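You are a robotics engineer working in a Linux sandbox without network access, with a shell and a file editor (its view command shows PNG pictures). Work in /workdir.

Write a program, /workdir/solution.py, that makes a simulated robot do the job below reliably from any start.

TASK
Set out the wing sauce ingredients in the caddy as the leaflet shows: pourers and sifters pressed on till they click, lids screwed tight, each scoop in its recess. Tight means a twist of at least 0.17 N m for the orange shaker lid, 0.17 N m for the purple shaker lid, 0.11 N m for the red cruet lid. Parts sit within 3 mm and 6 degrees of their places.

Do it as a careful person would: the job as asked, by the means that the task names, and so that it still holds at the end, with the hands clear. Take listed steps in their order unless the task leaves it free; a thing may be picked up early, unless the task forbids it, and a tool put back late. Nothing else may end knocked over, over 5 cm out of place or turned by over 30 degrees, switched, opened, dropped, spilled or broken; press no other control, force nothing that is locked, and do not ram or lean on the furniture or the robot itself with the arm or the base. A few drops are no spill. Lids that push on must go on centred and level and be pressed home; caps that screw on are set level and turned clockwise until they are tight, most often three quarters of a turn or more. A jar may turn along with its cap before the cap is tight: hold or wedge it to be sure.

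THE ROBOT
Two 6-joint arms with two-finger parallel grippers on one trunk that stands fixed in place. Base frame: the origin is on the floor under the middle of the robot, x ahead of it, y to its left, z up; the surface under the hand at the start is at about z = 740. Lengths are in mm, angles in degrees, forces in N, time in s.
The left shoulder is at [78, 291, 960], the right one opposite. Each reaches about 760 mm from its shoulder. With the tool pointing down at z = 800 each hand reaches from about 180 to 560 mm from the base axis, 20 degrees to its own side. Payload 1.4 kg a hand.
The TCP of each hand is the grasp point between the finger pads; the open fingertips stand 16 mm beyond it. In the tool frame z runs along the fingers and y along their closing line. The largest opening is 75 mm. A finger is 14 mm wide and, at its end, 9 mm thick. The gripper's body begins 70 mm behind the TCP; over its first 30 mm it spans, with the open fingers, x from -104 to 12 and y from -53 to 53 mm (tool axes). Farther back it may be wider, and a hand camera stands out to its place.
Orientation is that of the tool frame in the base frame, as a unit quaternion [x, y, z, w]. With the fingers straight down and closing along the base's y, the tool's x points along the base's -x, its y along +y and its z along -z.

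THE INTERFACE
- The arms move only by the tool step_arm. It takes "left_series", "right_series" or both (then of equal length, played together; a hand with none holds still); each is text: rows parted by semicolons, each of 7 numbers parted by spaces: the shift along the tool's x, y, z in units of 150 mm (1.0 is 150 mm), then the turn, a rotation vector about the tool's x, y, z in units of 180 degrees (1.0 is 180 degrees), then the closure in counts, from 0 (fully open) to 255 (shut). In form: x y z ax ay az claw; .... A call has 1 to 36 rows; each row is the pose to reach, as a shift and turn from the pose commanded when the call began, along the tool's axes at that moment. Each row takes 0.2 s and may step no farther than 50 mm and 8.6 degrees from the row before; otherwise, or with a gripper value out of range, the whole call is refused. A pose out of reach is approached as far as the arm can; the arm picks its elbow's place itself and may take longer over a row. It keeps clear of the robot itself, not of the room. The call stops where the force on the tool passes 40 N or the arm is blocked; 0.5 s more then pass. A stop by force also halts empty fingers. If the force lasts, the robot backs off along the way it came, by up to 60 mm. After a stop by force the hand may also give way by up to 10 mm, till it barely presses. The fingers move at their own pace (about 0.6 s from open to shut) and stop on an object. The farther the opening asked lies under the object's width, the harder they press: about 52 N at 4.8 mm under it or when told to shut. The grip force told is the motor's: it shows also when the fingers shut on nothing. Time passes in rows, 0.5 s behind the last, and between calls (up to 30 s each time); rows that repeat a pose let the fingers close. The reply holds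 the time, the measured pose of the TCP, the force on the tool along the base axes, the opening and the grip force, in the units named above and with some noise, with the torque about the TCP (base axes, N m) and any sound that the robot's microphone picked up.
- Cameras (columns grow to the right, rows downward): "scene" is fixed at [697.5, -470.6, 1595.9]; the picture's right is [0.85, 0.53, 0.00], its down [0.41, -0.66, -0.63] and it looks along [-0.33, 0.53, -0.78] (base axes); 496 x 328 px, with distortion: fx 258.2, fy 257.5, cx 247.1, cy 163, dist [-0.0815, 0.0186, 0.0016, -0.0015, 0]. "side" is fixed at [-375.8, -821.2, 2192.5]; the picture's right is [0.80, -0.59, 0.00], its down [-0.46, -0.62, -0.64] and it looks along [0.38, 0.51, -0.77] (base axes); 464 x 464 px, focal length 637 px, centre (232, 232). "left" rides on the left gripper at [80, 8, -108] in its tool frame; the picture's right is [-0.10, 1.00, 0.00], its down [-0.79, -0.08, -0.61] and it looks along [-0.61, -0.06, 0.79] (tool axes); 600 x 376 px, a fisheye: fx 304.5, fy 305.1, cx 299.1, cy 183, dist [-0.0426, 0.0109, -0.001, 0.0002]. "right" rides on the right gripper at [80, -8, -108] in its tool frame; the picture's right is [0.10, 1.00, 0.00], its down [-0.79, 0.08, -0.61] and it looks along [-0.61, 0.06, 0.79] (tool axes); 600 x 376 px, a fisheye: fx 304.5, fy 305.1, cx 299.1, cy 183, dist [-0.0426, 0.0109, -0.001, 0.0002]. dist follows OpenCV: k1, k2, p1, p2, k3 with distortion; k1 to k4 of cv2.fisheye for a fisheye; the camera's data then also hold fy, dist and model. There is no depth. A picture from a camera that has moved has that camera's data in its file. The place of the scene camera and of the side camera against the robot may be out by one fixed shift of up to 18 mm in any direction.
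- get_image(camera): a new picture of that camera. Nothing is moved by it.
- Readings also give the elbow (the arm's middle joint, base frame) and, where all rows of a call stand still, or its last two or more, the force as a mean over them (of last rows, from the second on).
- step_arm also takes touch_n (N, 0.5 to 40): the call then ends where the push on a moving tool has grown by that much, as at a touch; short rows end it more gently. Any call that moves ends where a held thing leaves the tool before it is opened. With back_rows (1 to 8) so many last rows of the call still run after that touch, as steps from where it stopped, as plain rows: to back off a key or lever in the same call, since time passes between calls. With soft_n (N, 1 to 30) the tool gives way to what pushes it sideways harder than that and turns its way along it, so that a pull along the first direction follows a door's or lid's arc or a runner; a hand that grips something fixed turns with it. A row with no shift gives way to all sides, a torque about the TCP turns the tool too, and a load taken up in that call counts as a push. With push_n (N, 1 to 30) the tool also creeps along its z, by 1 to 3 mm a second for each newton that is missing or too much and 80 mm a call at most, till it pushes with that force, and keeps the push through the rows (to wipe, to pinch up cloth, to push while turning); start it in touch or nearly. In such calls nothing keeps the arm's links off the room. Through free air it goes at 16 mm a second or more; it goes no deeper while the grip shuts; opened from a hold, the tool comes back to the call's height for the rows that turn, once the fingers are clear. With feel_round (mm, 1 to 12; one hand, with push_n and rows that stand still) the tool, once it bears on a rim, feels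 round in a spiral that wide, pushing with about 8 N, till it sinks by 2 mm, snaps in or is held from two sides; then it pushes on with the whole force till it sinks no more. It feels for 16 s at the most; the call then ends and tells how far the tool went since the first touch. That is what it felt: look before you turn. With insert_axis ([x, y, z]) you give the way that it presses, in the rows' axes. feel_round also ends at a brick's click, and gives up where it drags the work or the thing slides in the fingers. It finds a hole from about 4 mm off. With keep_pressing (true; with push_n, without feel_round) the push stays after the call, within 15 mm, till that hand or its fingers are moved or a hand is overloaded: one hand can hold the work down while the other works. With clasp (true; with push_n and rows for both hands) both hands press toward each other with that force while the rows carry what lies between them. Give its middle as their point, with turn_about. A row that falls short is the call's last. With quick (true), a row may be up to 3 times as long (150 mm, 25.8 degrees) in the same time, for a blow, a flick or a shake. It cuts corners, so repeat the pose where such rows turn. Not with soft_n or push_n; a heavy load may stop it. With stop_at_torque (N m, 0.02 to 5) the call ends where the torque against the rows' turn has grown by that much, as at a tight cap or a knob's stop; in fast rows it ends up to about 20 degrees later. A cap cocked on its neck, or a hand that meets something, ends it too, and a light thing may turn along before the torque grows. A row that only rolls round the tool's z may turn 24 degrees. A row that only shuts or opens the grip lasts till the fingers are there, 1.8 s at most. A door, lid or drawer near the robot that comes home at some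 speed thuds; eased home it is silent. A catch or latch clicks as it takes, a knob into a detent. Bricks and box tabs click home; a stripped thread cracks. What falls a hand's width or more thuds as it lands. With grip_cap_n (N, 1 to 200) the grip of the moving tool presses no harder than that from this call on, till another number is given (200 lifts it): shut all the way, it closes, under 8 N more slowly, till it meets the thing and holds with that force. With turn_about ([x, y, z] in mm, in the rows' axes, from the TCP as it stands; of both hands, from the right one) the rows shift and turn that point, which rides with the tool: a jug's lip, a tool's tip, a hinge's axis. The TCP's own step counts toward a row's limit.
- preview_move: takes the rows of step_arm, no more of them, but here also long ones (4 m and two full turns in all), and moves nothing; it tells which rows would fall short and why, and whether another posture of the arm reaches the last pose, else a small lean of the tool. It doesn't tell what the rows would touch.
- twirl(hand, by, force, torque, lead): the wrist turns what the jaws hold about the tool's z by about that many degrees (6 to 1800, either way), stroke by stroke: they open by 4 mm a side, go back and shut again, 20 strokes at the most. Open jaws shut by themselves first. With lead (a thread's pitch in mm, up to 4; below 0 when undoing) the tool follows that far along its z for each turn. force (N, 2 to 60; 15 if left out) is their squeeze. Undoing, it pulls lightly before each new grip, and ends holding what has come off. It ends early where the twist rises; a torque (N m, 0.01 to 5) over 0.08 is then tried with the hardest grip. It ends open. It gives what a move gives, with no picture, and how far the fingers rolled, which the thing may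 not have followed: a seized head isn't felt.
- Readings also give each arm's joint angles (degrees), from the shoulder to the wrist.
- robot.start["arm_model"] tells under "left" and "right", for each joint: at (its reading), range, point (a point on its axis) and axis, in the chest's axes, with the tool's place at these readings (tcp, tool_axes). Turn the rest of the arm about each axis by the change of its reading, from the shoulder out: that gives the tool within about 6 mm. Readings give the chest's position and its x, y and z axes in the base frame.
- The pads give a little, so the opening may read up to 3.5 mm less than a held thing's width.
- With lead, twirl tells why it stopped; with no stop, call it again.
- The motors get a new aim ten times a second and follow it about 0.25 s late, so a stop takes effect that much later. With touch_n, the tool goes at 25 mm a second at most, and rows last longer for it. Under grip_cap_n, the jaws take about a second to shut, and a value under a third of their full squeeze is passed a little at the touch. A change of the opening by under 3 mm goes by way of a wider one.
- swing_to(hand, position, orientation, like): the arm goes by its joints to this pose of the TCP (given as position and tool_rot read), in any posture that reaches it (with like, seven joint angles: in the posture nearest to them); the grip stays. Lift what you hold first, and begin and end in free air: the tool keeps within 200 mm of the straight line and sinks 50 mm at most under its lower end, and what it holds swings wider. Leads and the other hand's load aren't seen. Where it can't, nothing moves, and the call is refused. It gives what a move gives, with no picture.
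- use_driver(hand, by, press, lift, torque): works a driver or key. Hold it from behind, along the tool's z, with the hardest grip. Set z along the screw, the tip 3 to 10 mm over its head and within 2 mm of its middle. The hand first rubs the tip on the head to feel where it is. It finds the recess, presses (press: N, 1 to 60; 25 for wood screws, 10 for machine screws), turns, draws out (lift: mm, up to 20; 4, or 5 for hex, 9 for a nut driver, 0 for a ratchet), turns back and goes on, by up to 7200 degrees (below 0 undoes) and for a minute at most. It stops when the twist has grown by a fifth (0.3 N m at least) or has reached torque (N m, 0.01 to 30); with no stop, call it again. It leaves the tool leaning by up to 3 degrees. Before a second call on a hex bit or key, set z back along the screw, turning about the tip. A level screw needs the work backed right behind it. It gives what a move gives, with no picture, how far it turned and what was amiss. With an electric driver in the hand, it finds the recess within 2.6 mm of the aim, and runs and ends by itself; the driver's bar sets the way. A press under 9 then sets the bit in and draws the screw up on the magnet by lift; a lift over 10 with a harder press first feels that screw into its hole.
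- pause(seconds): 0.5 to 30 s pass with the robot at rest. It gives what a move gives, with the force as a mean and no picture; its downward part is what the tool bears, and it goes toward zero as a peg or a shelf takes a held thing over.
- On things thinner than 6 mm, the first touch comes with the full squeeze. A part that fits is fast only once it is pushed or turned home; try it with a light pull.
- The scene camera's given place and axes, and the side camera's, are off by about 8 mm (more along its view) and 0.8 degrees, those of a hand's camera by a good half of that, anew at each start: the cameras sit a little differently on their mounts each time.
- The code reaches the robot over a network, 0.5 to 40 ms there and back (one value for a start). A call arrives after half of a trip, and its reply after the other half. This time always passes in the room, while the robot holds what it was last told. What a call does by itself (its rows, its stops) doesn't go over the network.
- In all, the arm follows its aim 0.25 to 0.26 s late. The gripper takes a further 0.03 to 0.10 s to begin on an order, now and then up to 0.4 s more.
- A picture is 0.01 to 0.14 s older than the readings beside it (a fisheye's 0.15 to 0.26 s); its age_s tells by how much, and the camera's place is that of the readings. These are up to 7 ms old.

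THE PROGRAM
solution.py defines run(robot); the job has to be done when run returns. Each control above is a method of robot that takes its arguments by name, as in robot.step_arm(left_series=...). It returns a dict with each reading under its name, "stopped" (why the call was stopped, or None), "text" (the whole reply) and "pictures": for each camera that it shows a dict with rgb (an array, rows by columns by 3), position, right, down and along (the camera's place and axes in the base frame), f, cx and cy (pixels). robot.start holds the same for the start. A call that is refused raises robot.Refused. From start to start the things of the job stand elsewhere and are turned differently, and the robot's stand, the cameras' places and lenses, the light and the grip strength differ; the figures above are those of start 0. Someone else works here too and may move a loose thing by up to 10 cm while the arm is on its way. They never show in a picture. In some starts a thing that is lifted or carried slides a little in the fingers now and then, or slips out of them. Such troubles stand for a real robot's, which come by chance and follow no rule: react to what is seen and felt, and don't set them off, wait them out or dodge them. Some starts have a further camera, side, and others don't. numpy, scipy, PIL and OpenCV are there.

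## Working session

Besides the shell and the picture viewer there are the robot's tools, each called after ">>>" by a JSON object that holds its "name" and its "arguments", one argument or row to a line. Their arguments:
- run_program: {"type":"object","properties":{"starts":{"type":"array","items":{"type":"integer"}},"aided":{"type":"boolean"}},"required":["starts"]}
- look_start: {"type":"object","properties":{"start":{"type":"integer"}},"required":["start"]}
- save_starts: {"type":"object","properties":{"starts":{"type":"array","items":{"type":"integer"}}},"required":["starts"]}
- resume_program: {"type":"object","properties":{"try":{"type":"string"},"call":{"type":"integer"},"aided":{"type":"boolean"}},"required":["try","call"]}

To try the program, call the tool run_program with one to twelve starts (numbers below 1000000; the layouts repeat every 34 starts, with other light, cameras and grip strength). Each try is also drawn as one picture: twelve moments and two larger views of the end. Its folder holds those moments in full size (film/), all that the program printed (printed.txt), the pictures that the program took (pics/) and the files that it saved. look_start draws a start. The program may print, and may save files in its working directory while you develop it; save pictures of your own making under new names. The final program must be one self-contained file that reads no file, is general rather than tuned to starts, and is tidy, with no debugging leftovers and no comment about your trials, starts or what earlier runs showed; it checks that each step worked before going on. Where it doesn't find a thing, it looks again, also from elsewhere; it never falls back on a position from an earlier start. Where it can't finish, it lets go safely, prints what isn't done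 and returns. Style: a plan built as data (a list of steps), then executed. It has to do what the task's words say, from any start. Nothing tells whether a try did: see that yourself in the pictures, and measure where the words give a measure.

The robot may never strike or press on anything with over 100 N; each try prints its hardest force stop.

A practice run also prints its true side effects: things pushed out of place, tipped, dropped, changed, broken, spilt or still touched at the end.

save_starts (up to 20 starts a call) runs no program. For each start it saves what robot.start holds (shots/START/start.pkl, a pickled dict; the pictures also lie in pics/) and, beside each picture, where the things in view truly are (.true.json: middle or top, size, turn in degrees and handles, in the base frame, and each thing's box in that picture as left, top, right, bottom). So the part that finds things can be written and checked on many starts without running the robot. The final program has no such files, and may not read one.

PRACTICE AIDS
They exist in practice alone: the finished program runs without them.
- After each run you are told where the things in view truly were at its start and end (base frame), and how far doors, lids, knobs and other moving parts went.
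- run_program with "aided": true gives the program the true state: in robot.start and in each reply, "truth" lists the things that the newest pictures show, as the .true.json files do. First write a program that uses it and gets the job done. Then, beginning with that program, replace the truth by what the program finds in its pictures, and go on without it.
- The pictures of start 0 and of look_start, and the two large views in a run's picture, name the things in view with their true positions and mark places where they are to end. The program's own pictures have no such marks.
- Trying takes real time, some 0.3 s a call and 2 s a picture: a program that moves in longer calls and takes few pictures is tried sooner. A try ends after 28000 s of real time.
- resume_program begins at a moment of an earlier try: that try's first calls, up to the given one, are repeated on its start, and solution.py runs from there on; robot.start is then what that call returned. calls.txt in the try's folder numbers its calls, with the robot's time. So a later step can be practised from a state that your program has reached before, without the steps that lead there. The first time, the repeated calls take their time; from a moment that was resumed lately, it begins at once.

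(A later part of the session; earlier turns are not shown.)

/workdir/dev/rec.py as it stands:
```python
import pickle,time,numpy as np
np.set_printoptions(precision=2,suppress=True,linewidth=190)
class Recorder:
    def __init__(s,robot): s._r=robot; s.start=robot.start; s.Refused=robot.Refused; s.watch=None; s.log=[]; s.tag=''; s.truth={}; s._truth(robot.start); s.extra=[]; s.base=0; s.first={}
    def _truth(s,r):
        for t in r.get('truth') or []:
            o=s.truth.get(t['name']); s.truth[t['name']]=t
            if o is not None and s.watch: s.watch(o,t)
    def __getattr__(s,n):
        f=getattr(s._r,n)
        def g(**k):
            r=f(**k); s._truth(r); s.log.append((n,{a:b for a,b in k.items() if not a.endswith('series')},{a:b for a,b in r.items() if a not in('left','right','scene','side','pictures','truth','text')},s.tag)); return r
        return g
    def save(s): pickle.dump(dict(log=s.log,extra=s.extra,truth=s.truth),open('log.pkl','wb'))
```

```bash
cd /workdir && cat src/09_handling*
```

```text
# ---------------------------------------------------------------------------- handling

TAPS, GOLDEN_ANGLE = 42, 137.5


def review(crew, name):
    """Finds a thing again from close by, and what stands round it; gives its track."""
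    room, shot, before = crew.room, crew.look(), crew.room.frames()[name]
    lean = 2.5 if KINDS[name].family == "scoop" or is_fallen(before) else 0.3
    track = Track(name, before, (3.5, 2.5, lean, 3))
    doubt, hidden = (8, 4, 4 if name in room.seated else lean, 8), crew.cover(shot, name)
    shown = track.see(shot, pose(), hidden, doubt)
    better = [rival for rival in rivals(room, name, track.frame)
              if rival.see(shot, pose(), hidden, doubt) and rival.support > track.support + 0.05]
    if better or not shown:
        room.lose(name, before[:3, 3])
        for rival in sorted(better, key=lambda rival: rival.support)[-1:]:
            room.put(rival.kind.name, rival.frame)
        raise Setback("it is not where it was")
    offset = shift(*(track.frame - before)[:3, 3] * [0.5, 0.5, 1])
    for other, frame in list(room.loose.items()):
        if other != name and norm((frame - before)[:3, 3]) < 170:
            neighbour = Track(other, frame, (3.5, 1, 0.3, 2))
            if crew.see(shot, neighbour, offset) and neighbour.shown > 0.5:
                room.put(other, offset @ neighbour.frame)
    for index, tray in enumerate(room.trays):
        if TRAY_RIM.distance(apply(inverse(tray), before[:3, 3])) < 120:
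            sigma = np.array([3.5, 3.5, 1, 0.2, 0.2, 0.7])
            fit = locate(shot, tray_edges, inverse(shot.camera) @ offset @ tray, sigma, room.cover(shot))
            if fit.support > 0.7 and fit.seen > 0.1:
                room.trays[index] = on_table(shot.camera @ fit.frame)
    if name in room.loose:
        room.put(name, track.frame)
    return track


def rivals(room, name, frame):
    """Tracks of what a thing is easily taken for: another scoop, or itself lying the other way round."""
    kind, body = KINDS[name], KINDS[name].drawn[0][0]
    if is_fallen(frame):
        return [Track(name, frame @ pose(ry(180), (0, 0, body.low + body.high)), (3.5, 2.5, 2.5, 3))]
    return [Track(other, frame, (3, 1, 1, 1)) for other in room.loose
            if other != name and kind.family == KINDS[other].family == "scoop"]


def close_on(crew, track, tool_at, rise, width):
    """Lowers the open hand from over a thing, looks once more and grips it; tool_at gives the pose for its frame."""
    arm = crew.arm
    arm.settle(raised(tool_at(track.frame), min(rise, 60) - 14), 1.6, tries=3)
    arm.slide(raised(tool_at(track.frame), 5), 60)
    if not crew.see(arm.look(), track, pose(), (3, 2, 1, 3)) and track.shown > 0.3:
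        crew.room.lose(track.kind.name, track.frame[:3, 3])
        raise Setback("it is no longer under the hand")
    tool = tool_at(track.frame)
    arm.settle(raised(tool, 4), 1.2, tries=3)
    for deeper in (0, 0.5, 2, 3.5):
        if arm.tool[2, 3] > tool[2, 3] + max(deeper, 1.2):
            arm.bear(raised(tool, -deeper), 0)
    if arm.tool[2, 3] > tool[2, 3] + 3.5:
        raise Setback("a finger stands on something")
    if not arm.grasp(width):
        crew.room.lose(track.kind.name, track.frame[:3, 3])
        raise Setback("the grip missed")


def take(crew, name, hand, leaving):
    """Lifts a thing by a hold that suits the place it goes to, where its holds cost this much."""
    room, holds, arm, chosen = crew.room, holds_on(crew.room, name), crew.use(hand), None
    for _ in range(3):
        frame = room.frames()[name]
        costs = holds.leg(hold_costs(room, name, frame, hands=[hand])[0], leaving)
        if not np.isfinite(costs.min()):
            raise Setback("no hold is free")
        if chosen is not None and costs[chosen] < costs.min() + 0.5:
            break
        chosen = costs.argmin()
        hold = holds[chosen]
        arm.aim_fingers(hold.opening)
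        crew.go(raised(frame @ hold.tool, min(hold.rise, 60)))
        track = review(crew, name)

    def tool_at(seen):
        level = room.stand(track.kind, seen)
        return shift(*apply(seen, hold.point) - apply(level, hold.point)) @ level @ hold.tool
    close_on(crew, track, tool_at, hold.rise, hold.width)
    held = Held(track, arm, hold, name in room.loose)
    may_turn = track.kind.period == 90 and not track.fallen
    crew.see(arm.look(), held, arm.tool, (2, 2, 2, 8 if may_turn else 4), (0, -14, 14, -28, 28) if may_turn else (0,))
    crew.held, arm.weight = held, held.kind.weight
    if held.was_loose:
        room.vacated.append(held.origin[:3, 3])
    room.forget(name)
    arm.slide(raised(arm.tool, 35), 70)
    crew.check_hold()


class Placing:
    """Sets the held thing on a seat (caddy's frame), into which it sinks by entry from the rim."""

    def __init__(self, crew, seat, entry=0.0, host="", yaws=None):
        self.crew, self.arm, self.held, self.room = crew, crew.arm, crew.held, crew.room
        self.entry, self.host = entry, host
        seats = seat @ pose(rz(yaws or np.arange(0, 360, self.held.kind.period or 5)))
        tools, stack = self.room.caddy @ seats @ inverse(self.held.frame), self.room.stack(self.room.caddy @ seat)
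        costs = strain(self.room, self.arm.hand, tools, self.held.opening, stack, slack=3.0)
        self.seat, self.possible = seats[costs.argmin()], np.isfinite(costs.min())

    def tool(self, height):
        return raised(self.room.caddy @ self.seat, height) @ inverse(self.held.frame)

    @property
    def height(self):
        """How high the held thing is over its seat."""
        return (self.arm.tool @ self.held.frame - self.room.caddy @ self.seat)[2, 3]

    def look(self, host):
        self.crew.check_hold()
        shot = self.crew.look()
        self.crew.see(shot, self.held, self.arm.tool, self.held.sliding())
        if host and self.crew.see(shot, host, self.room.caddy):
            self.seat = shift(*(host.frame[:2, 3] - self.seat[:2, 3]), 0) @ self.seat

    def approach(self):
        if not self.possible:
            raise Setback("the hold does not suit the place")
        host = self.host and Track(self.host, self.room.seated[self.host], (0.8, 0.1, 0.1, 1))
        self.crew.go(self.tool(self.entry + 35))
        self.look(host)
        self.arm.slide(self.tool(self.entry + 10), 60)
        self.look(host)

    def descend(self):
        """Goes down till the thing bears on something; gives its height over the seat."""
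        aim = self.height
        for count in range(80):
            if count > 1 and (self.height - aim > 3.6 or aim < -14):
                break
            aim = max(aim - 5, self.height - 6)
            self.arm.bear(self.tool(aim), 0)
            self.crew.check_hold()
        return self.height

    def tap(self, rim):
        """Lifts the thing off the rim and lowers it again where it is now meant to go."""
        tools = [raised(self.arm.tool, rim + 4 - self.height), self.tool(rim + 4), self.tool(rim - 5)]
        self.arm.drive(self.arm.joints_at(np.array(tools)), 14, rest=2)

    def sink(self):
        """Down to the seat. Where the thing stops on the rim, it is rubbed round, and tapped down along a spiral."""
        arm, held, seen = self.arm, self.held, self.held.frame
        swing, arm.heard = {0: 0, 90: 7, 360: 2}[held.kind.period], ""
        arm.settle(self.tool(self.entry + 4), 0.7, held.frame[:3, 3], 4)
        rim = np.clip(self.descend(), self.entry - 2, self.entry + 2)
        for count in range(TAPS):
            if self.height < min(0.6 * self.entry, 6) or "snap" in arm.heard:
                return
            if count % 10 == 0:
                arm.stir(self.tool(self.height - 2), apply(arm.tool, held.frame[:3, 3]), 4.5, swing)
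            else:
                aside = pose(rz(swing * np.sin(1.7 * count)), rz(GOLDEN_ANGLE * count) @ [0.8 * np.sqrt(count), 0, 0])
                held.frame = seen @ inverse(aside)
                self.tap(rim)
            self.crew.check_hold()
            if self.height < rim - 1.5:
                self.descend()
        held.frame = seen
        raise Setback("it does not go in")

    def press(self):
        """Pushes harder and harder till the thing clicks; tells whether it did."""
        height, strength = self.height, self.arm.strength()
        for push in np.minimum([4, 7, 9, 11, 13, 15, 17, 20], strength):
            if "snap" in self.arm.heard or not self.arm.bear(self.tool(min(height, 1) - 1), push):
                break
        self.arm.bear(self.tool(min(height, 0)), 0)
        return "snap" in self.arm.heard

    def let_go(self):
        """Opens the hand; gives where the thing is in the caddy's frame."""
        arm, held = self.arm, self.held
        arm.weight = 0.0
        with suppress(Setback):
            arm.bear(self.tool(self.height - 0.5), 0)
        frame = inverse(self.room.caddy) @ arm.tool @ held.frame
        arm.grip(held.opening)
        self.crew.held = None
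        return frame

    def withdraw(self):
        self.arm.slide(raised(self.arm.tool, self.held.rise), 70)


def set_down(crew, spot):
    """Sets the held thing down on a flat spot."""
    placing = Placing(crew, inverse(crew.room.caddy) @ spot)
    placing.approach()
    if placing.descend() > 9:
        raise Setback("something is in the way")
    crew.room.put(placing.held.kind.name, crew.room.caddy @ placing.let_go())
    placing.withdraw()


def put_away(crew):
    """Sets down whatever is held: where it came from or on any free spot; failing that, where it is."""
    held = crew.held
    if held is None:
        return
    spots = free_spots(crew.room, held.kind.name, crew.rng)
    spots.sort(key=lambda spot: norm((spot - crew.arm.tool)[:2, 3]))
    spots.insert(0 if held.was_loose and not held.fallen else len(spots), held.origin)
    for spot in [spot for spot in spots if Placing(crew, inverse(crew.room.caddy) @ spot).possible][:6]:
        try:
            return set_down(crew, spot)
        except Setback:
            recover(crew)
        if crew.held is None:
            return
    here = crew.arm.tool @ held.frame
    placing = Placing(crew, inverse(crew.room.caddy) @ raised(here, TABLE_Z - here[2, 3]), yaws=[0])
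    with suppress(Setback):
        placing.descend()
    crew.room.lose(held.kind.name, apply(crew.room.caddy, placing.let_go()[:3, 3]))
    crew.back_off()


def move_on(crew, name, leaving, later=None):
    """Takes a thing up, or one leg nearer to where its holds cost this much; tells whether it is still held."""
    cost, hand, spot = choose_way(crew.room, name, leaving, crew.rng, later)
    if not np.isfinite(cost):
        raise Impasse("no hand can bring it there")
    costs = leaving if spot is None else hold_costs(crew.room, name, spot)
    take(crew, name, hand, costs[list(SIDE).index(hand)])
    if spot is not None:
        set_down(crew, spot)
    return spot is None


def bring(crew, step):
    """Fetches the step's thing and lowers it to its seat; gives the placing, with the thing still held."""
    room, seat = crew.room, step.seat(crew.room.seated)
    if step.name not in room.frames():
        crew.search(step.name, seat)
    for _ in range(5):
        if move_on(crew, step.name, hold_costs(room, step.name, room.caddy @ seat, step.exacting)):
            placing = Placing(crew, seat, step.entry, step.host)
            placing.approach()
            placing.sink()
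            return placing
    raise Setback("it does not get to its seat")


def check_seat(crew, shot, name, seat):
    """How far a thing's feet are off its seat, and where it is; infinite if it is gone, NaN if it does not show."""
    track = Track(name, seat, (1, 0.5, 0.3, 2))
    if not crew.see(shot, track, crew.room.caddy, (3, 4, 3, 3)):
        return np.inf if track.shown > 0.6 and track.support < 0.4 else np.nan, seat
    feet = np.array([[block.x, block.y, 0] for block in track.kind.solids if block.low == 0])
    return norm(apply(track.frame, feet) - apply(seat, feet)).max(), track.frame


def leave(crew, step, placing):
    """Lets go of a thing on its seat and looks at it; tells how far it is off."""
    room, frame, seat = crew.room, placing.let_go(), placing.seat
    room.seated[step.name] = seat
    placing.withdraw()
    expected = pose(rz(yaw_of(frame)), seat[:3, 3]) if KINDS[step.name].period == 90 else seat
    miss, frame = check_seat(crew, crew.look(), step.name, expected)
    if miss == np.inf:
        room.lose(step.name, apply(room.caddy, seat[:3, 3]))
        raise Setback("it is not on its seat")
    room.seated[step.name] = frame if miss > 3.5 else pose(rz(yaw_of(frame)), [*frame[:2, 3], seat[2, 3]])
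    return miss


def set_in(crew, step):
    """A bottle into its well, or a scoop into its recess."""
    if leave(crew, step, bring(crew, step)) > (8 if KINDS[step.name].family == "bottle" else 3.5):
        raise Setback("it does not sit right")


def press_on(crew, step):
    """A pourer or a sifter onto its bottle, till it clicks."""
    if step.name not in crew.room.fast:
        placing = bring(crew, step)
        if placing.press():
            crew.room.fast.add(step.name)
        leave(crew, step, placing)
    if step.name not in crew.room.fast:
        raise Setback("it does not click")


def screw_on(crew, step):
    """A lid onto its bottle, and tight."""
    if step.name not in crew.room.seated:
        leave(crew, step, bring(crew, step))
    tighten(crew, step)


def tighten(crew, step):
    """Turns a lid stroke by stroke about its upright till the twist is well over the one asked for."""
    room, grip = crew.room, KINDS[step.name].grips[0]
    _, hand, tilt, first, last = choose_strokes(room, step.name)
    arm, rise, opening = crew.use(hand), KINDS[step.name].top - grip.point[2] + 25, grip.width + 11
    arm.aim_fingers(opening)
    crew.go(raised(grip_pose(apply(room.frames()[step.name], grip.point), first, tilt), rise))
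    track = review(crew, step.name)
    close_on(crew, track, lambda frame: grip_pose(apply(frame, grip.point), first, tilt), rise, grip.width)
    axis, turned = apply(track.frame, grip.point), 0.0
    room.fast.add(step.name)

    def tool(heading):
        return grip_pose(axis - UP * min(turned / 120, 4), heading, tilt)
    while True:
        heading, twists = first, [0.0]
        while heading > last and np.mean(twists[-2:]) < 2.2 * step.twist and twists[-1] < 3 * step.twist:
            stride = min(12 if max(twists[-2:]) < 0.085 else 3, heading - last)
            heading, turned = heading - stride, turned + stride
            if not arm.bear(tool(heading), 2, 60):
                raise Setback(arm.stop)
            twists.append(arm.moment[2])
        heading = heading_of(arm.tool)
        arm.bear(tool(heading), 0)
        if twists[-1] > 2.2 * step.twist:
            break
        if turned > 1100:
            room.fast.discard(step.name)
            room.lose(step.name, axis)
            raise Setback("it does not get tight")
        arm.grip(opening)
        arm.move(tool(np.linspace(heading, heading + wrap(first - heading), 25)[1:]), 150)
        arm.settle(tool(first), 1.3, tries=3)
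        if not arm.grasp(grip.width):
            raise Setback("the grip missed")
    arm.bear(tool(heading_of(arm.tool) + 4.5), 0)
    arm.grip(opening)
    arm.slide(raised(arm.tool, rise), 70)


def recover(crew):
    """After a setback: sees whether the hand still holds its thing, and takes it clear."""
    arm = crew.arm
    try:
        crew.check_hold()
    except Setback:
        crew.room.lose(crew.held.kind.name, apply(arm.tool, crew.held.frame[:3, 3]))
        crew.held, crew.goal, arm.weight = None, None, 0.0
    if crew.held is None and arm.closure == 255:
        arm.grip(arm.opening + 11)
    if arm.moved:
        crew.back_off()
```

```bash
cd /workdir && cat src/10_plan* src/04_arm*; cat dev/xf.py; cat dev/x_common.py
```

```text
# ---------------------------------------------------------------------------- the plan


@dataclass(frozen=True)
class Step:
    """Seats a thing at a place in its host's frame (the caddy's, without a host).

    Stages keep the leaflet's order; within one, the order is free. entry is the way from the rim
    down to the seat, twist the least that a lid has to be tightened with, in N m.
    """
    stage: int
    action: object
    name: str
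    place: tuple
    entry: float
    host: str = ""
    twist: float = 0.0

    @property
    def exacting(self):
        """Whether the thing has to be held quite true to go onto its seat."""
        return KINDS[self.name].family != "bottle"

    def seat(self, seated):
        return (seated[self.host] if self.host else pose()) @ shift(*self.place)


PLAN = [
    Step(1, set_in, "soy cruet", (COLUMNS[0], WELL_Y, 10), 23.8),
    Step(1, set_in, "vinegar cruet", (COLUMNS[1], WELL_Y, 10), 23.8),
    Step(1, set_in, "ginger shaker", (COLUMNS[2], WELL_Y, 10), 23.8),
    Step(1, set_in, "garlic shaker", (COLUMNS[3], WELL_Y, 10), 23.8),
    Step(1, set_in, "maple cruet", (COLUMNS[4], WELL_Y, 10), 23.8),
    Step(2, press_on, "blue pourer", (0, 0, 111.5), 10.5, "soy cruet"),
    Step(2, press_on, "beige pourer", (0, 0, 115.5), 10.5, "vinegar cruet"),
    Step(3, press_on, "yellow sifter", (0, 0, 81.3), 6.7, "ginger shaker"),
    Step(3, press_on, "white sifter", (0, 0, 87.3), 6.7, "garlic shaker"),
    Step(4, screw_on, "red cruet lid", (0, 0, 116.4), 11.6, "maple cruet", 0.11),
    Step(4, screw_on, "purple shaker lid", (0, 0, -3.3), 12.4, "white sifter", 0.17),
    Step(4, screw_on, "orange shaker lid", (0, 0, -3.3), 12.4, "yellow sifter", 0.17),
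    Step(5, set_in, "half tablespoon scoop", (COLUMNS[1], BOWL_Y, 13), 5),
    Step(5, set_in, "half teaspoon scoop", (COLUMNS[2], BOWL_Y, 13), 5),
    Step(5, set_in, "teaspoon scoop", (COLUMNS[3], BOWL_Y, 13), 5),
    Step(5, set_in, "tablespoon scoop", (COLUMNS[4], BOWL_Y, 13), 5),
]


def seats_of(steps):
    """Where these steps' things end, in the caddy's frame."""
    seats = {}
    for step in PLAN:
        seats[step.name] = step.seat(seats)
    return {step.name: seats[step.name] for step in steps}


def effort(room, step):
    """What it takes to grip a step's thing where it is, and to hold it at its seat; HOPELESS at the most."""
    here, seat = room.frames().get(step.name), room.caddy @ seats_of(PLAN)[step.name]
    return np.minimum([HOPELESS if here is None else hold_costs(room, step.name, here).min(),
                       hold_costs(room, step.name, seat, step.exacting).min()], HOPELESS)


def most_urgent(room, steps):
    """The step that would suffer most, or gain least, by waiting for the others."""
    def regret(step):
        later = room.imagine(seats_of([other for other in steps if other is not step]))
        return (effort(later, step) - effort(room, step)).sum()
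    return max(steps, key=regret) if len(steps) > 1 else steps[0]


def at_its_turn(room, step):
    """The room as it will be when a step's stage begins."""
    return room.imagine(seats_of([other for other in PLAN if other.stage < step.stage]))


def arrange(room):
    """The plan for this room: only where the bottles would bar a recess do the scoops behind them go first."""
    efforts = {step: (effort(room, step)[1], effort(at_its_turn(room, step), step)[1])
               for step in PLAN if KINDS[step.name].family == "scoop"}
    if not any(now < later == HOPELESS for now, later in efforts.values()):
        return list(PLAN)
    early = [step for step, (now, later) in efforts.items() if later > now + DETOUR]
    return [replace(step, stage=0) for step in early] + [step for step in PLAN if step not in early]


def bring_forward(crew, step):
    """Moves a thing to where it can wait, if the things of earlier stages would shut it in."""
    room, later = crew.room, at_its_turn(crew.room, step)
    if step.name in room.loose and effort(later, step)[0] > effort(room, step)[0] + DETOUR:
        move_on(crew, step.name, hold_costs(later, step.name, room.caddy @ seats_of(PLAN)[step.name], True), later)


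def persist(crew, action, step, tries):
    """Tries an action till it works, keeping away from the poses that failed; tells whether it did."""
    crew.room.barred.clear()
    while tries > 0:
        try:
            crew.goal = None
            if crew.caddy_lost:
                crew.refind_caddy()
            action(crew, step)
            return True
        except (Setback, np.linalg.LinAlgError) as setback:
            print(f"{step.name}: {setback}")
            tries -= 4 if isinstance(setback, Impasse) else 1
            recover(crew)
            if crew.goal is not None:
                crew.room.barred.append(crew.goal)
            put_away(crew)
    return False


def work(crew, left):
    """Carries out the steps in left, and takes those that are done off that list."""
    for stage in sorted({step.stage for step in left}):
        done = set(KINDS) - {step.name for step in left}
        steps = [step for step in left if step.stage == stage and (not step.host or step.host in done)]
        while steps:
            step = most_urgent(crew.room, steps)
            steps.remove(step)
            if persist(crew, step.action, step, 7):
                left.remove(step)


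def look_over(crew, left):
    """Looks at the scoops, which nothing holds in place; those that are off their seats come back onto the list."""
    room = crew.room
    hand = min(SIDE, key=lambda hand: norm(shoulder(hand) - room.caddy[:3, 3]))
    shots = crew.scan(hand, apply(room.caddy, [[block.x, block.y, DECK_Z] for block in RECESSES]), [], 3)
    shots = [shot for shot in shots if crew.see_caddy(shot, crew.cover(shot))]
    for step in PLAN:
        if KINDS[step.name].family == "scoop" and step.name not in [other.name for other in left]:
            misses = np.array([check_seat(crew, shot, step.name, step.seat(room.seated))[0] for shot in shots])
            if (misses > 5).any() and not (misses <= 5).any():
                print(f"{step.name}: it has not stayed in its recess")
                left.append(step)


def carry_out(robot, crew, left):
    try:
        if not crew.surveyed:
            crew.survey()
            left[:] = arrange(crew.room)
        for step in left:
            if step.stage > 1 and not crew.room.seated:
                persist(crew, bring_forward, step, 3)
        work(crew, left)
        look_over(crew, left)
        work(crew, left)
        for hand in SIDE:
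            crew.park(hand)
    except (Setback, np.linalg.LinAlgError) as trouble:
        print(f"Stopping: {trouble}")
    print("Not done: " + ", ".join(step.name for step in left) if left else "The caddy is set out.")


def run(robot):
    carry_out(robot, Crew(robot), list(PLAN))
# ---------------------------------------------------------------------------- arms

CALL_ROWS = 36
STIFFNESS = np.radians([80.0, 80.0, 80.0, 10.0, 10.0, 10.0])
FRICTION = np.array([0.13, 0.28, 0.22, 0.16, 0.16, 0.16])
GRIP_POINT = np.array([0.0, 0.0, 9.0])


class Setback(Exception):
    """Something did not go as planned."""


class Impasse(Setback):
    """A setback that another try is unlikely to mend."""


class Arm:
    """Moves one arm. Poses are true ones: the calibration turns them into readings and back.

    The joints are soft springs, so the commands lead them by what friction, the load and any
    wanted push ask for.
    """

    def __init__(self, robot, hand, calibration):
        self.robot, self.hand, self.calibration = robot, hand, calibration
        self.closure, self.weight, self.heard, self.stop, self.moved = 0, 0.0, "", None, False
        self.play, self.joints = np.zeros(6), None
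        self.read(robot.start)
        self.command = self.joints
        self.lens = Shot(robot.start["pictures"][hand], hand)
        cover_gripper(self.lens, nominal_mount(hand))

    def read(self, reply):
        hand = self.hand
        reading = pose(Rotation.from_quat(reply[hand + "_tool_rot"]).as_matrix(), reply[hand + "_position"])
        self.opening = reply[hand + "_width"]
        self.force = np.array(reply.get(hand + "_mean force", reply[hand + "_contact_force"]), float)
        self.moment = np.array(reply[hand + "_moment"], float)
        self.heard += str(reply.get("heard", ""))
        self.pass_through(joints_for(hand, reading))

    def pass_through(self, joints):
        """Keeps track of the side of its play on which each gear lies."""
        if self.joints is not None:
            self.play = np.clip(self.play + (joints - self.joints) / 0.25, -1, 1)
        self.joints = joints

    @property
    def tool(self):
        return self.calibration.tool(self.hand, self.joints, self.play)

    @property
    def push(self):
        """How hard the tool, or what it holds, bears down."""
        return self.force[2] + self.weight

    def joints_at(self, tools):
        joints = self.calibration.readings(self.hand, tools)
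        for _ in range(2):
            play = np.clip(self.play + (joints - self.joints) / 0.25, -1, 1)
            joints = self.calibration.readings(self.hand, tools, joints, play)
        if not ((joints > JOINT_LOW + [0, 0, 17, 0, 0, 0]) & (joints < JOINT_HIGH)).all():
            raise Setback("a pose is out of reach")
        return joints

    def lead(self, joints, push=0.0):
        """The lead that carries the load and bears down by push."""
        tools = forward(self.hand, joints[..., None, :] + np.vstack([np.zeros(6), 1e-3 * np.eye(6)]))[0]
        heights = apply(tools, GRIP_POINT)[..., 2] / 1000
        return (heights[..., 1:] - heights[..., :1]) * (self.weight - push) / np.radians(1e-3) / STIFFNESS

    def send(self, rows):
        """Runs through rows of joint commands; tells whether all of them were run."""
        rows = np.clip(rows, JOINT_LOW, JOINT_HIGH)
        for first in range(0, len(rows), CALL_ROWS):
            part = rows[first:first + CALL_ROWS]
            steps = twist(inverse(forward(self.hand, self.command)[0]) @ forward(self.hand, part)[0])
            series = "; ".join(" ".join(f"{v:.6f}" for v in step / np.repeat([150, 180], 3)) + f" {self.closure}"
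                               for step in steps)
            try:
                reply = self.robot.step_arm(**{self.hand + "_series": series})
            except self.robot.Refused as refusal:
                raise Setback(str(refusal)) from refusal
            short = [key for key in reply if key.startswith(self.hand + " hand out")]
            self.stop = reply["stopped"] or (short[0] if short else None)
            self.read(reply)
            self.command, self.moved = part[-1], True
            if self.stop:
                self.command = self.joints + (0 if "measured" in self.stop else self.lead(self.joints))
                return False
        return True

    def pace(self, rows, speed, start):
        """Rows along a way through the joints: at most speed mm a second, eased at both ends."""
        rows = np.vstack([start, rows])
        tools = forward(self.hand, rows)[0]
        steps = twist(inverse(tools[:-1]) @ tools[1:])
        turning = min(7.0, 1.5 + speed / 25)
        lengths = np.max([norm(steps[:, :3]) / (0.2 * speed), norm(steps[:, 3:]) / turning,
                          np.abs(np.diff(rows, axis=0)).max(1) / 10], 0)
        way = np.r_[0, np.cumsum(lengths + 1e-6)]
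        count = int(np.ceil(way[-1] + min(2, way[-1])))
        shares = np.minimum(np.minimum(np.arange(1, count + 1), np.arange(count, 0, -1)), 3)
        marks = way[-1] * np.cumsum(shares) / shares.sum()
        return np.stack([np.interp(marks, way, column) for column in rows.T], -1)

    def drive(self, way, speed, push=0.0, rest=0):
        """Takes the joints along a way; push is reached during its first rows."""
        way = self.pace(way, speed, self.joints)
        rub, rubs = np.zeros(6), []
        for step in np.diff(np.vstack([self.joints, way]), axis=0):
            rub = np.clip(rub + step / 0.08, -1, 1)
            rubs.append(rub)
        leads, before = self.lead(way, push), self.command - self.joints
        blend = np.minimum(np.arange(1, len(way) + 1) / min(len(way), 3), 1)[:, None]
        rows = np.vstack([self.command, way + before + blend * (leads - before) + FRICTION * rubs])
        tools = forward(self.hand, rows)[0]
        strides = twist(inverse(tools[:-1]) @ tools[1:])
        counts = np.ceil(np.maximum(norm(strides[:, :3]) / 46, norm(strides[:, 3:]) / 8) + 1e-9).astype(int)
        rows = np.vstack([np.linspace(a, b, n + 1)[1:] for a, b, n in zip(rows, rows[1:], counts)] + [rows[-1]] * rest)
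        play = self.play
        whole = self.send(rows)
        if whole and len(way) > 8:
            for step in np.diff(way, axis=0):
                play = np.clip(play + step / 0.25, -1, 1)
            self.play = play
        return whole

    def move(self, tools, speed=200.0):
        """Through free air; learns from where the arm came to rest."""
        way = self.joints_at(tools)
        if not self.drive(way, speed, rest=2):
            raise Setback(self.stop)
        miss = self.joints - way[-1]
        off = forward(self.hand, self.joints)[0][:3, 3] - forward(self.hand, way[-1])[0][:3, 3]
        pressed = (self.force + self.weight * UP) @ unit(off)
        if abs(self.push) > 5 or (norm(off) > 6 and pressed > 4):
            raise Setback("the hand met something")
        self.command = self.command + np.clip(miss - 0.65 * np.clip(miss, -0.4, 0.4), -1.5, 1.5)

    def slide(self, tool, speed=80.0):
        self.move(between(self.tool, tool, 8), speed)

    def bear(self, tool, push, speed=30.0):
        """Toward a pose at which the tool is to bear on something."""
        return self.drive(self.joints_at(between(self.tool, tool, 4)), speed, push, rest=3)

    def settle(self, tool, within=0.8, point=GRIP_POINT, tries=6):
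        """Comes to a pose; what counts is how far a point of the tool's frame is off, sideways above all."""
        for _ in range(tries):
            if norm((apply(self.tool, point) - apply(tool, point)) * [1, 1, 0.6]) < within:
                break
            self.slide(tool, 50)

    def stir(self, tool, pivot, radius, swing):
        """Rubs round a pose in a widening spiral, swinging about an upright, so that a part finds its hole."""
        count = np.arange(1, 37)
        growth = (0.25 + 0.75 * count / 32) * (count <= 32)
        circles = rotate(rz(45 * count), [radius, 0, 0]) * growth[:, None]
        turns = rz(swing * growth * np.sin(count * np.pi / 6.4))
        way = self.joints_at(pose(turns, pivot + circles) @ shift(*-pivot) @ tool)
        self.send(way + self.lead(way, 1.0))

    def strength(self):
        """The hardest push that the wrist can give here before the arm counts as blocked."""
        return 11.0 / np.abs(self.lead(self.joints, self.weight + 1.0)[3:5]).max()

    def aim_fingers(self, width):
        """The fingers go to this opening with the next move."""
        self.closure = int(np.clip(round(255 * (1 - width / 75)), 0, 255))

    def grip(self, width):
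        self.aim_fingers(width)
        self.send(np.tile(self.command, (4, 1)))

    def grasp(self, width):
        """Shuts the fingers; tells whether they stop on something of this width."""
        self.grip(0)
        return -5 < self.opening - width < 2.5

    def come_to_rest(self):
        for _ in range(4):
            before = self.tool
            self.read(self.robot.pause(seconds=0.5))
            if norm(twist(inverse(before) @ self.tool)) < 1.0:
                break

    def look(self):
        self.come_to_rest()
        shot = Shot(self.robot.get_image(camera=self.hand)["pictures"][self.hand], self.hand, self.opening)
        self.pass_through(shot.joints)
        shot.play = self.play
        shot.camera = self.calibration.camera(self.hand, shot.joints, shot.play)
        cover_gripper(shot, self.calibration.mount[self.hand])
        return shot
import json,traceback,contextlib
R=None; CREW=None
def short(n): return n.replace('half ','h').replace('tablespoon','TB').replace('teaspoon','ts').replace(' scoop','').split()[0]
def N(): return R.base+len(R.log)
def say(*a): print(N(),*a,flush=True)
def tcaddy():
    c=R.truth.get('bamboo caddy'); return None if c is None else pose(rz(c['yaw']),[*c['centre'][:2],740])
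def tin(n):
    """true frame in the caddy"""
    t=R.truth.get(n)
    if t is None or tcaddy() is None: return None
    F=inverse(tcaddy())@pose(rz(t['yaw']),[*t['centre'][:2],t['centre'][2]-t['size'][2]/2])
    return F@shift(0,t['size'][1]/2-t['size'][0]/2,0) if 'scoop' in n else F
def tstr(n):
    F=tin(n); return 'no truth' if F is None else f"true {F[:3,3].round(1)} yaw {yaw_of(F):.0f} tilt {R.truth[n]['tilt']}"
def hook(owner,name):
    def deco(f):
        old=owner[name] if isinstance(owner,dict) else getattr(owner,name)
        new=lambda *a,**k: f(old,*a,**k)
        if isinstance(owner,dict): owner[name]=new
        else: setattr(owner,name,new)
    return deco
G=globals()
@hook(Track,'see')
def _(old,s,shot,base,hidden,doubt=None,turns=(0,)):
    before=s.frame; ok=old(s,shot,base,hidden,doubt,turns); ch=twist(inverse(before)@s.frame); F=inverse(CREW.room.caddy)@base@s.frame; T=tin(s.kind.name)
    shot.rec['fits'].append((s.kind.name,inverse(shot.camera)@base@s.frame,s.support,s.shown,ok,inverse(shot.camera)@base@before,R.truth.get(s.kind.name)))
    if doubt is not None or not ok or s.kind.name in CREW.room.seated:
        say(f'   see {short(s.kind.name)} {"ok" if ok else "NO"} sup {s.support:.2f} seen {s.shown:.2f} ch {ch.round(1)} lean {lean_of(F):.1f}',('' if T is None else f'err {(F-T)[:3,3].round(1)}'))
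    return ok
@hook(Crew,'see_caddy')
def _(old,s,shot,hidden=None):
    b=inverse(shot.camera)@s.room.caddy; fit=old(s,shot,hidden)
    if fit is not None: shot.rec['fits'].append(('caddy',fit.frame,fit.support,fit.seen,True,b,R.truth.get('bamboo caddy'))); shot.rec['camera']=shot.camera
    if s.surveyed:
        d=twist(inverse(s.room.caddy)@shot.camera@b) if fit else 0
        say('   caddy',('--' if fit is None else f'sup {fit.support:.2f} seen {fit.seen:.2f} surprise {fit.surprise:.1f} d {d.round(1)}'))
    return fit
@hook(G,'take')
def _(old,crew,name,hand,leaving):
    say('take',short(name),hand); r=old(crew,name,hand,leaving); a=crew.arm
    say('  taken stance',stance_of(hand,a.tool).round(0),'open',a.opening,'in hand',crew.held.frame[:3,3].round(1),'F',a.force.round(1),tstr(name)); return r
@hook(G,'close_on')
def _(old,crew,track,tool_at,rise,width):
    try: return old(crew,track,tool_at,rise,width)
    finally: a=crew.arm; say('  closed off',(apply(a.tool,GRIP_POINT)-apply(tool_at(track.frame),GRIP_POINT)).round(1),'opening',a.opening,'/',width,'F',a.force.round(1))
def _pl(name):
    @hook(Placing,name)
    def _(old,s,*a):
        try: return old(s,*a)
        finally: say(f'  {name} off {twist(inverse(s.room.caddy@s.seat)@s.arm.tool@s.held.frame).round(1)} push {s.arm.push:.1f} heard {s.arm.heard!r} stop {s.arm.stop}',stance_of(s.arm.hand,s.arm.tool)[3:].round(0) if name=='approach' else '',tstr(s.held.kind.name))
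for _n in ('approach','descend','tap','press','let_go'): _pl(_n)
@hook(Arm,'stir')
def _(old,a,*b): say('  STIR',b[2:]); return old(a,*b)
@hook(Arm,'bear')
def _(old,a,tool,push,*b,**k):
    r=old(a,tool,push,*b,**k); R.extra.append(('bear',N(),R.tag,a.hand,tool,a.tool,push,a.force,a.moment,a.heard,a.stop,a.opening)); return r
@hook(G,'leave')
def _(old,crew,step,placing):
    r=old(crew,step,placing); say('  left',np.round(r,1),tstr(step.name),'seat',placing.seat[:3,3].round(1)); return r
@hook(G,'check_seat')
def _(old,crew,shot,name,seat):
    r=old(crew,shot,name,seat); say('  check_seat',short(name),np.round(r[0],1)); return r
@hook(G,'tighten')
def _(old,crew,step):
    n=len(R.extra); checkpoint(R,'tighten '+step.name,(crew,LEFT))
    try: return old(crew,step)
    finally:
        B=[e for e in R.extra[n:] if isinstance(e,tuple) and e[0]=='bear' and e[6]==2]
        say('  twists',' '.join(f'{heading_of(e[5]):.0f}:{e[8][2]:.2f}' for e in B),tstr(step.name))
@hook(G,'persist')
def _(old,crew,action,step,tries):
    R.tag=step.name; n=N(); t=time.process_time()
    if action is not bring_forward: checkpoint(R,'before '+step.name,(crew,LEFT))
    r=old(crew,action,step,tries)
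    if N()>n: say('STEP',action.__name__,step.name,r,N()-n,'calls cpu %.0f'%(time.process_time()-t)); R.save()
    if step.name in CFG.get('stop',()) and action is not bring_forward: raise SystemExit
    return r
@hook(Crew,'survey')
def _(old,s):
    old(s); R.extra.append(('state',s.calibration.state,dict(s.calibration.mount)))
    say('survey',s.calibration.state[-3:].round(0),'trays',len(s.room.trays),'leaf',s.room.leaflet is not None,' '.join(f'{short(n)}:'+('MISSING' if n not in s.room.loose else '?' if tin(n) is None else '%.0f'%norm((inverse(s.room.caddy)@s.room.loose[n]-tin(n))[:2,3])) for n in KINDS),'cpu %.0f'%time.process_time())
    checkpoint(R,'survey',(s,LEFT))
def watch(o,t):
    n=t['name']; d=np.array(t['centre'])-o['centre']
    if CREW is not None and CREW.held is not None and CREW.held.kind.name==n: return
    if norm(d)>3.5 or abs(t['tilt']-o['tilt'])>4 or (n=='bamboo caddy' and norm(d)>1.5): say('  !! MOVED',short(n),d,'to',t['centre'],'yaw',o['yaw'],t['yaw'],'tilt',o['tilt'],t['tilt'])
@hook(Arm,'send')
def _(old,a,rows):
    if N()>CFG.get('calls',1500): raise SystemExit
    r=old(a,rows); h=CREW and CREW.held
    if h and a is CREW.arm: R.extra.append(('held',N(),h.kind.name,a.tool,h.frame,R.truth.get(h.kind.name),a.opening,CREW.room.caddy))
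    if not r: say('  STOP',a.stop,'F',a.force.round(1),stance_of(a.hand,a.tool).round(0))
    return r
CFG=json.load(open('/workdir/dev/cfg.json'))
def run(robot):
    global R,CREW,LEFT
    R=robot=Recorder(robot); R.watch=watch; resumed=robot.start['clock']>1
    try:
        if resumed:
            CREW,LEFT=restore(robot,CFG['ck']); pass
            for a in CREW.arms.values():
                j=a.joints; a.read(robot.start); a.command=a.command+a.joints-j; cover_gripper(a.lens,CREW.calibration.mount[a.hand]); say('resumed',a.hand,(a.joints-j).round(1))
        else: keep_lens(robot); CREW,LEFT=Crew(robot),list(PLAN)
        with open('dev.txt','w') as f, contextlib.redirect_stdout(f): carry_out(robot,CREW,LEFT)
    except SystemExit: pass
    except Exception: traceback.print_exc(file=sys.stdout)
    finally:
        robot.save()
        for n,F in seats_of(PLAN).items():
            T=tin(n)
            if T is not None and n not in [s.name for s in LEFT]: print(short(n),*(T-F)[:3,3].round().astype(int),'y%.0f'%wrap(yaw_of(T),KINDS[n].period or 1),'t%d'%R.truth[n]['tilt'],end='|')
        print('\n'+''.join(l[:110]+'\n' for l in open('dev.txt').read().splitlines() if l[:1].isalpha() and not l.startswith('CK'))[-700:],end='')
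        print('LEFT',[short(s.name) for s in LEFT],'calls',N(),'cpu %.0f'%time.process_time())
import sys,pickle,types,os,time; sys.path.insert(0,'/workdir/dev')
from rec import Recorder
cv2.setNumThreads(1)
_m=types.ModuleType('solmod'); sys.modules['solmod']=_m
_own=Shot.__module__
def _register():
    for k,v in list(globals().items()):
        if isinstance(v,type) and v.__module__ in(_own,'solmod'): v.__module__='solmod'; setattr(_m,k,v)
class _P(pickle.Pickler):
    def persistent_id(s,o): return ("step",o.name,o.stage) if isinstance(o,Step) else "robot" if isinstance(o,Recorder) else ('kind',o.name) if isinstance(o,Kind) else ('lens',o.hand) if isinstance(o,Shot) else None
def checkpoint(robot,name,state):
    _register(); os.makedirs('ck',exist_ok=True); n=robot.base+len(robot.log)
    with open(f'ck/{n}.pkl','wb') as f: _P(f).dump((state,robot.truth))
    print('CK',n,name)
def restore(robot,path):
    _register(); first=pickle.load(open(os.path.dirname(path)+'/lens.pkl','rb'))
    class U(pickle.Unpickler):
        def persistent_load(s,p):
            if p=='robot': return robot
            if p[0]=="kind": return KINDS[p[1]]
            if p[0]=="step": return replace(next(x for x in PLAN if x.name==p[1]),stage=p[2])
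            S=Shot(first[p[1]],p[1]); cover_gripper(S,nominal_mount(p[1])); return S
    state,truth=U(open(path,'rb')).load(); robot.truth={**truth,**robot.truth}; robot.base=int(os.path.basename(path)[:-4]); robot.first=first; keep_lens(robot); return state
def keep_lens(robot):
    os.makedirs('ck',exist_ok=True); pickle.dump(robot.first or {h:robot.start['pictures'][h] for h in SIDE},open('ck/lens.pkl','wb'))
_look=Arm.look
def _dev_look(a):
    S=_look(a); r=a.robot; S.call=r.base+len(r.log); os.makedirs('sh',exist_ok=True)
    cv2.imwrite(f'sh/{S.call}.png',S.rgb[...,::-1].astype(np.uint8),[cv2.IMWRITE_PNG_COMPRESSION,1])
    S.rec=dict(call=S.call,tag=r.tag,hand=S.hand,focal=S.focal,centre=S.centre,dist=S.dist,joints=S.joints,play=S.play,opening=S.opening,camera=S.camera,mount=a.calibration.mount[S.hand],fits=[]); r.extra.append(S.rec); return S
Arm.look=_dev_look
```

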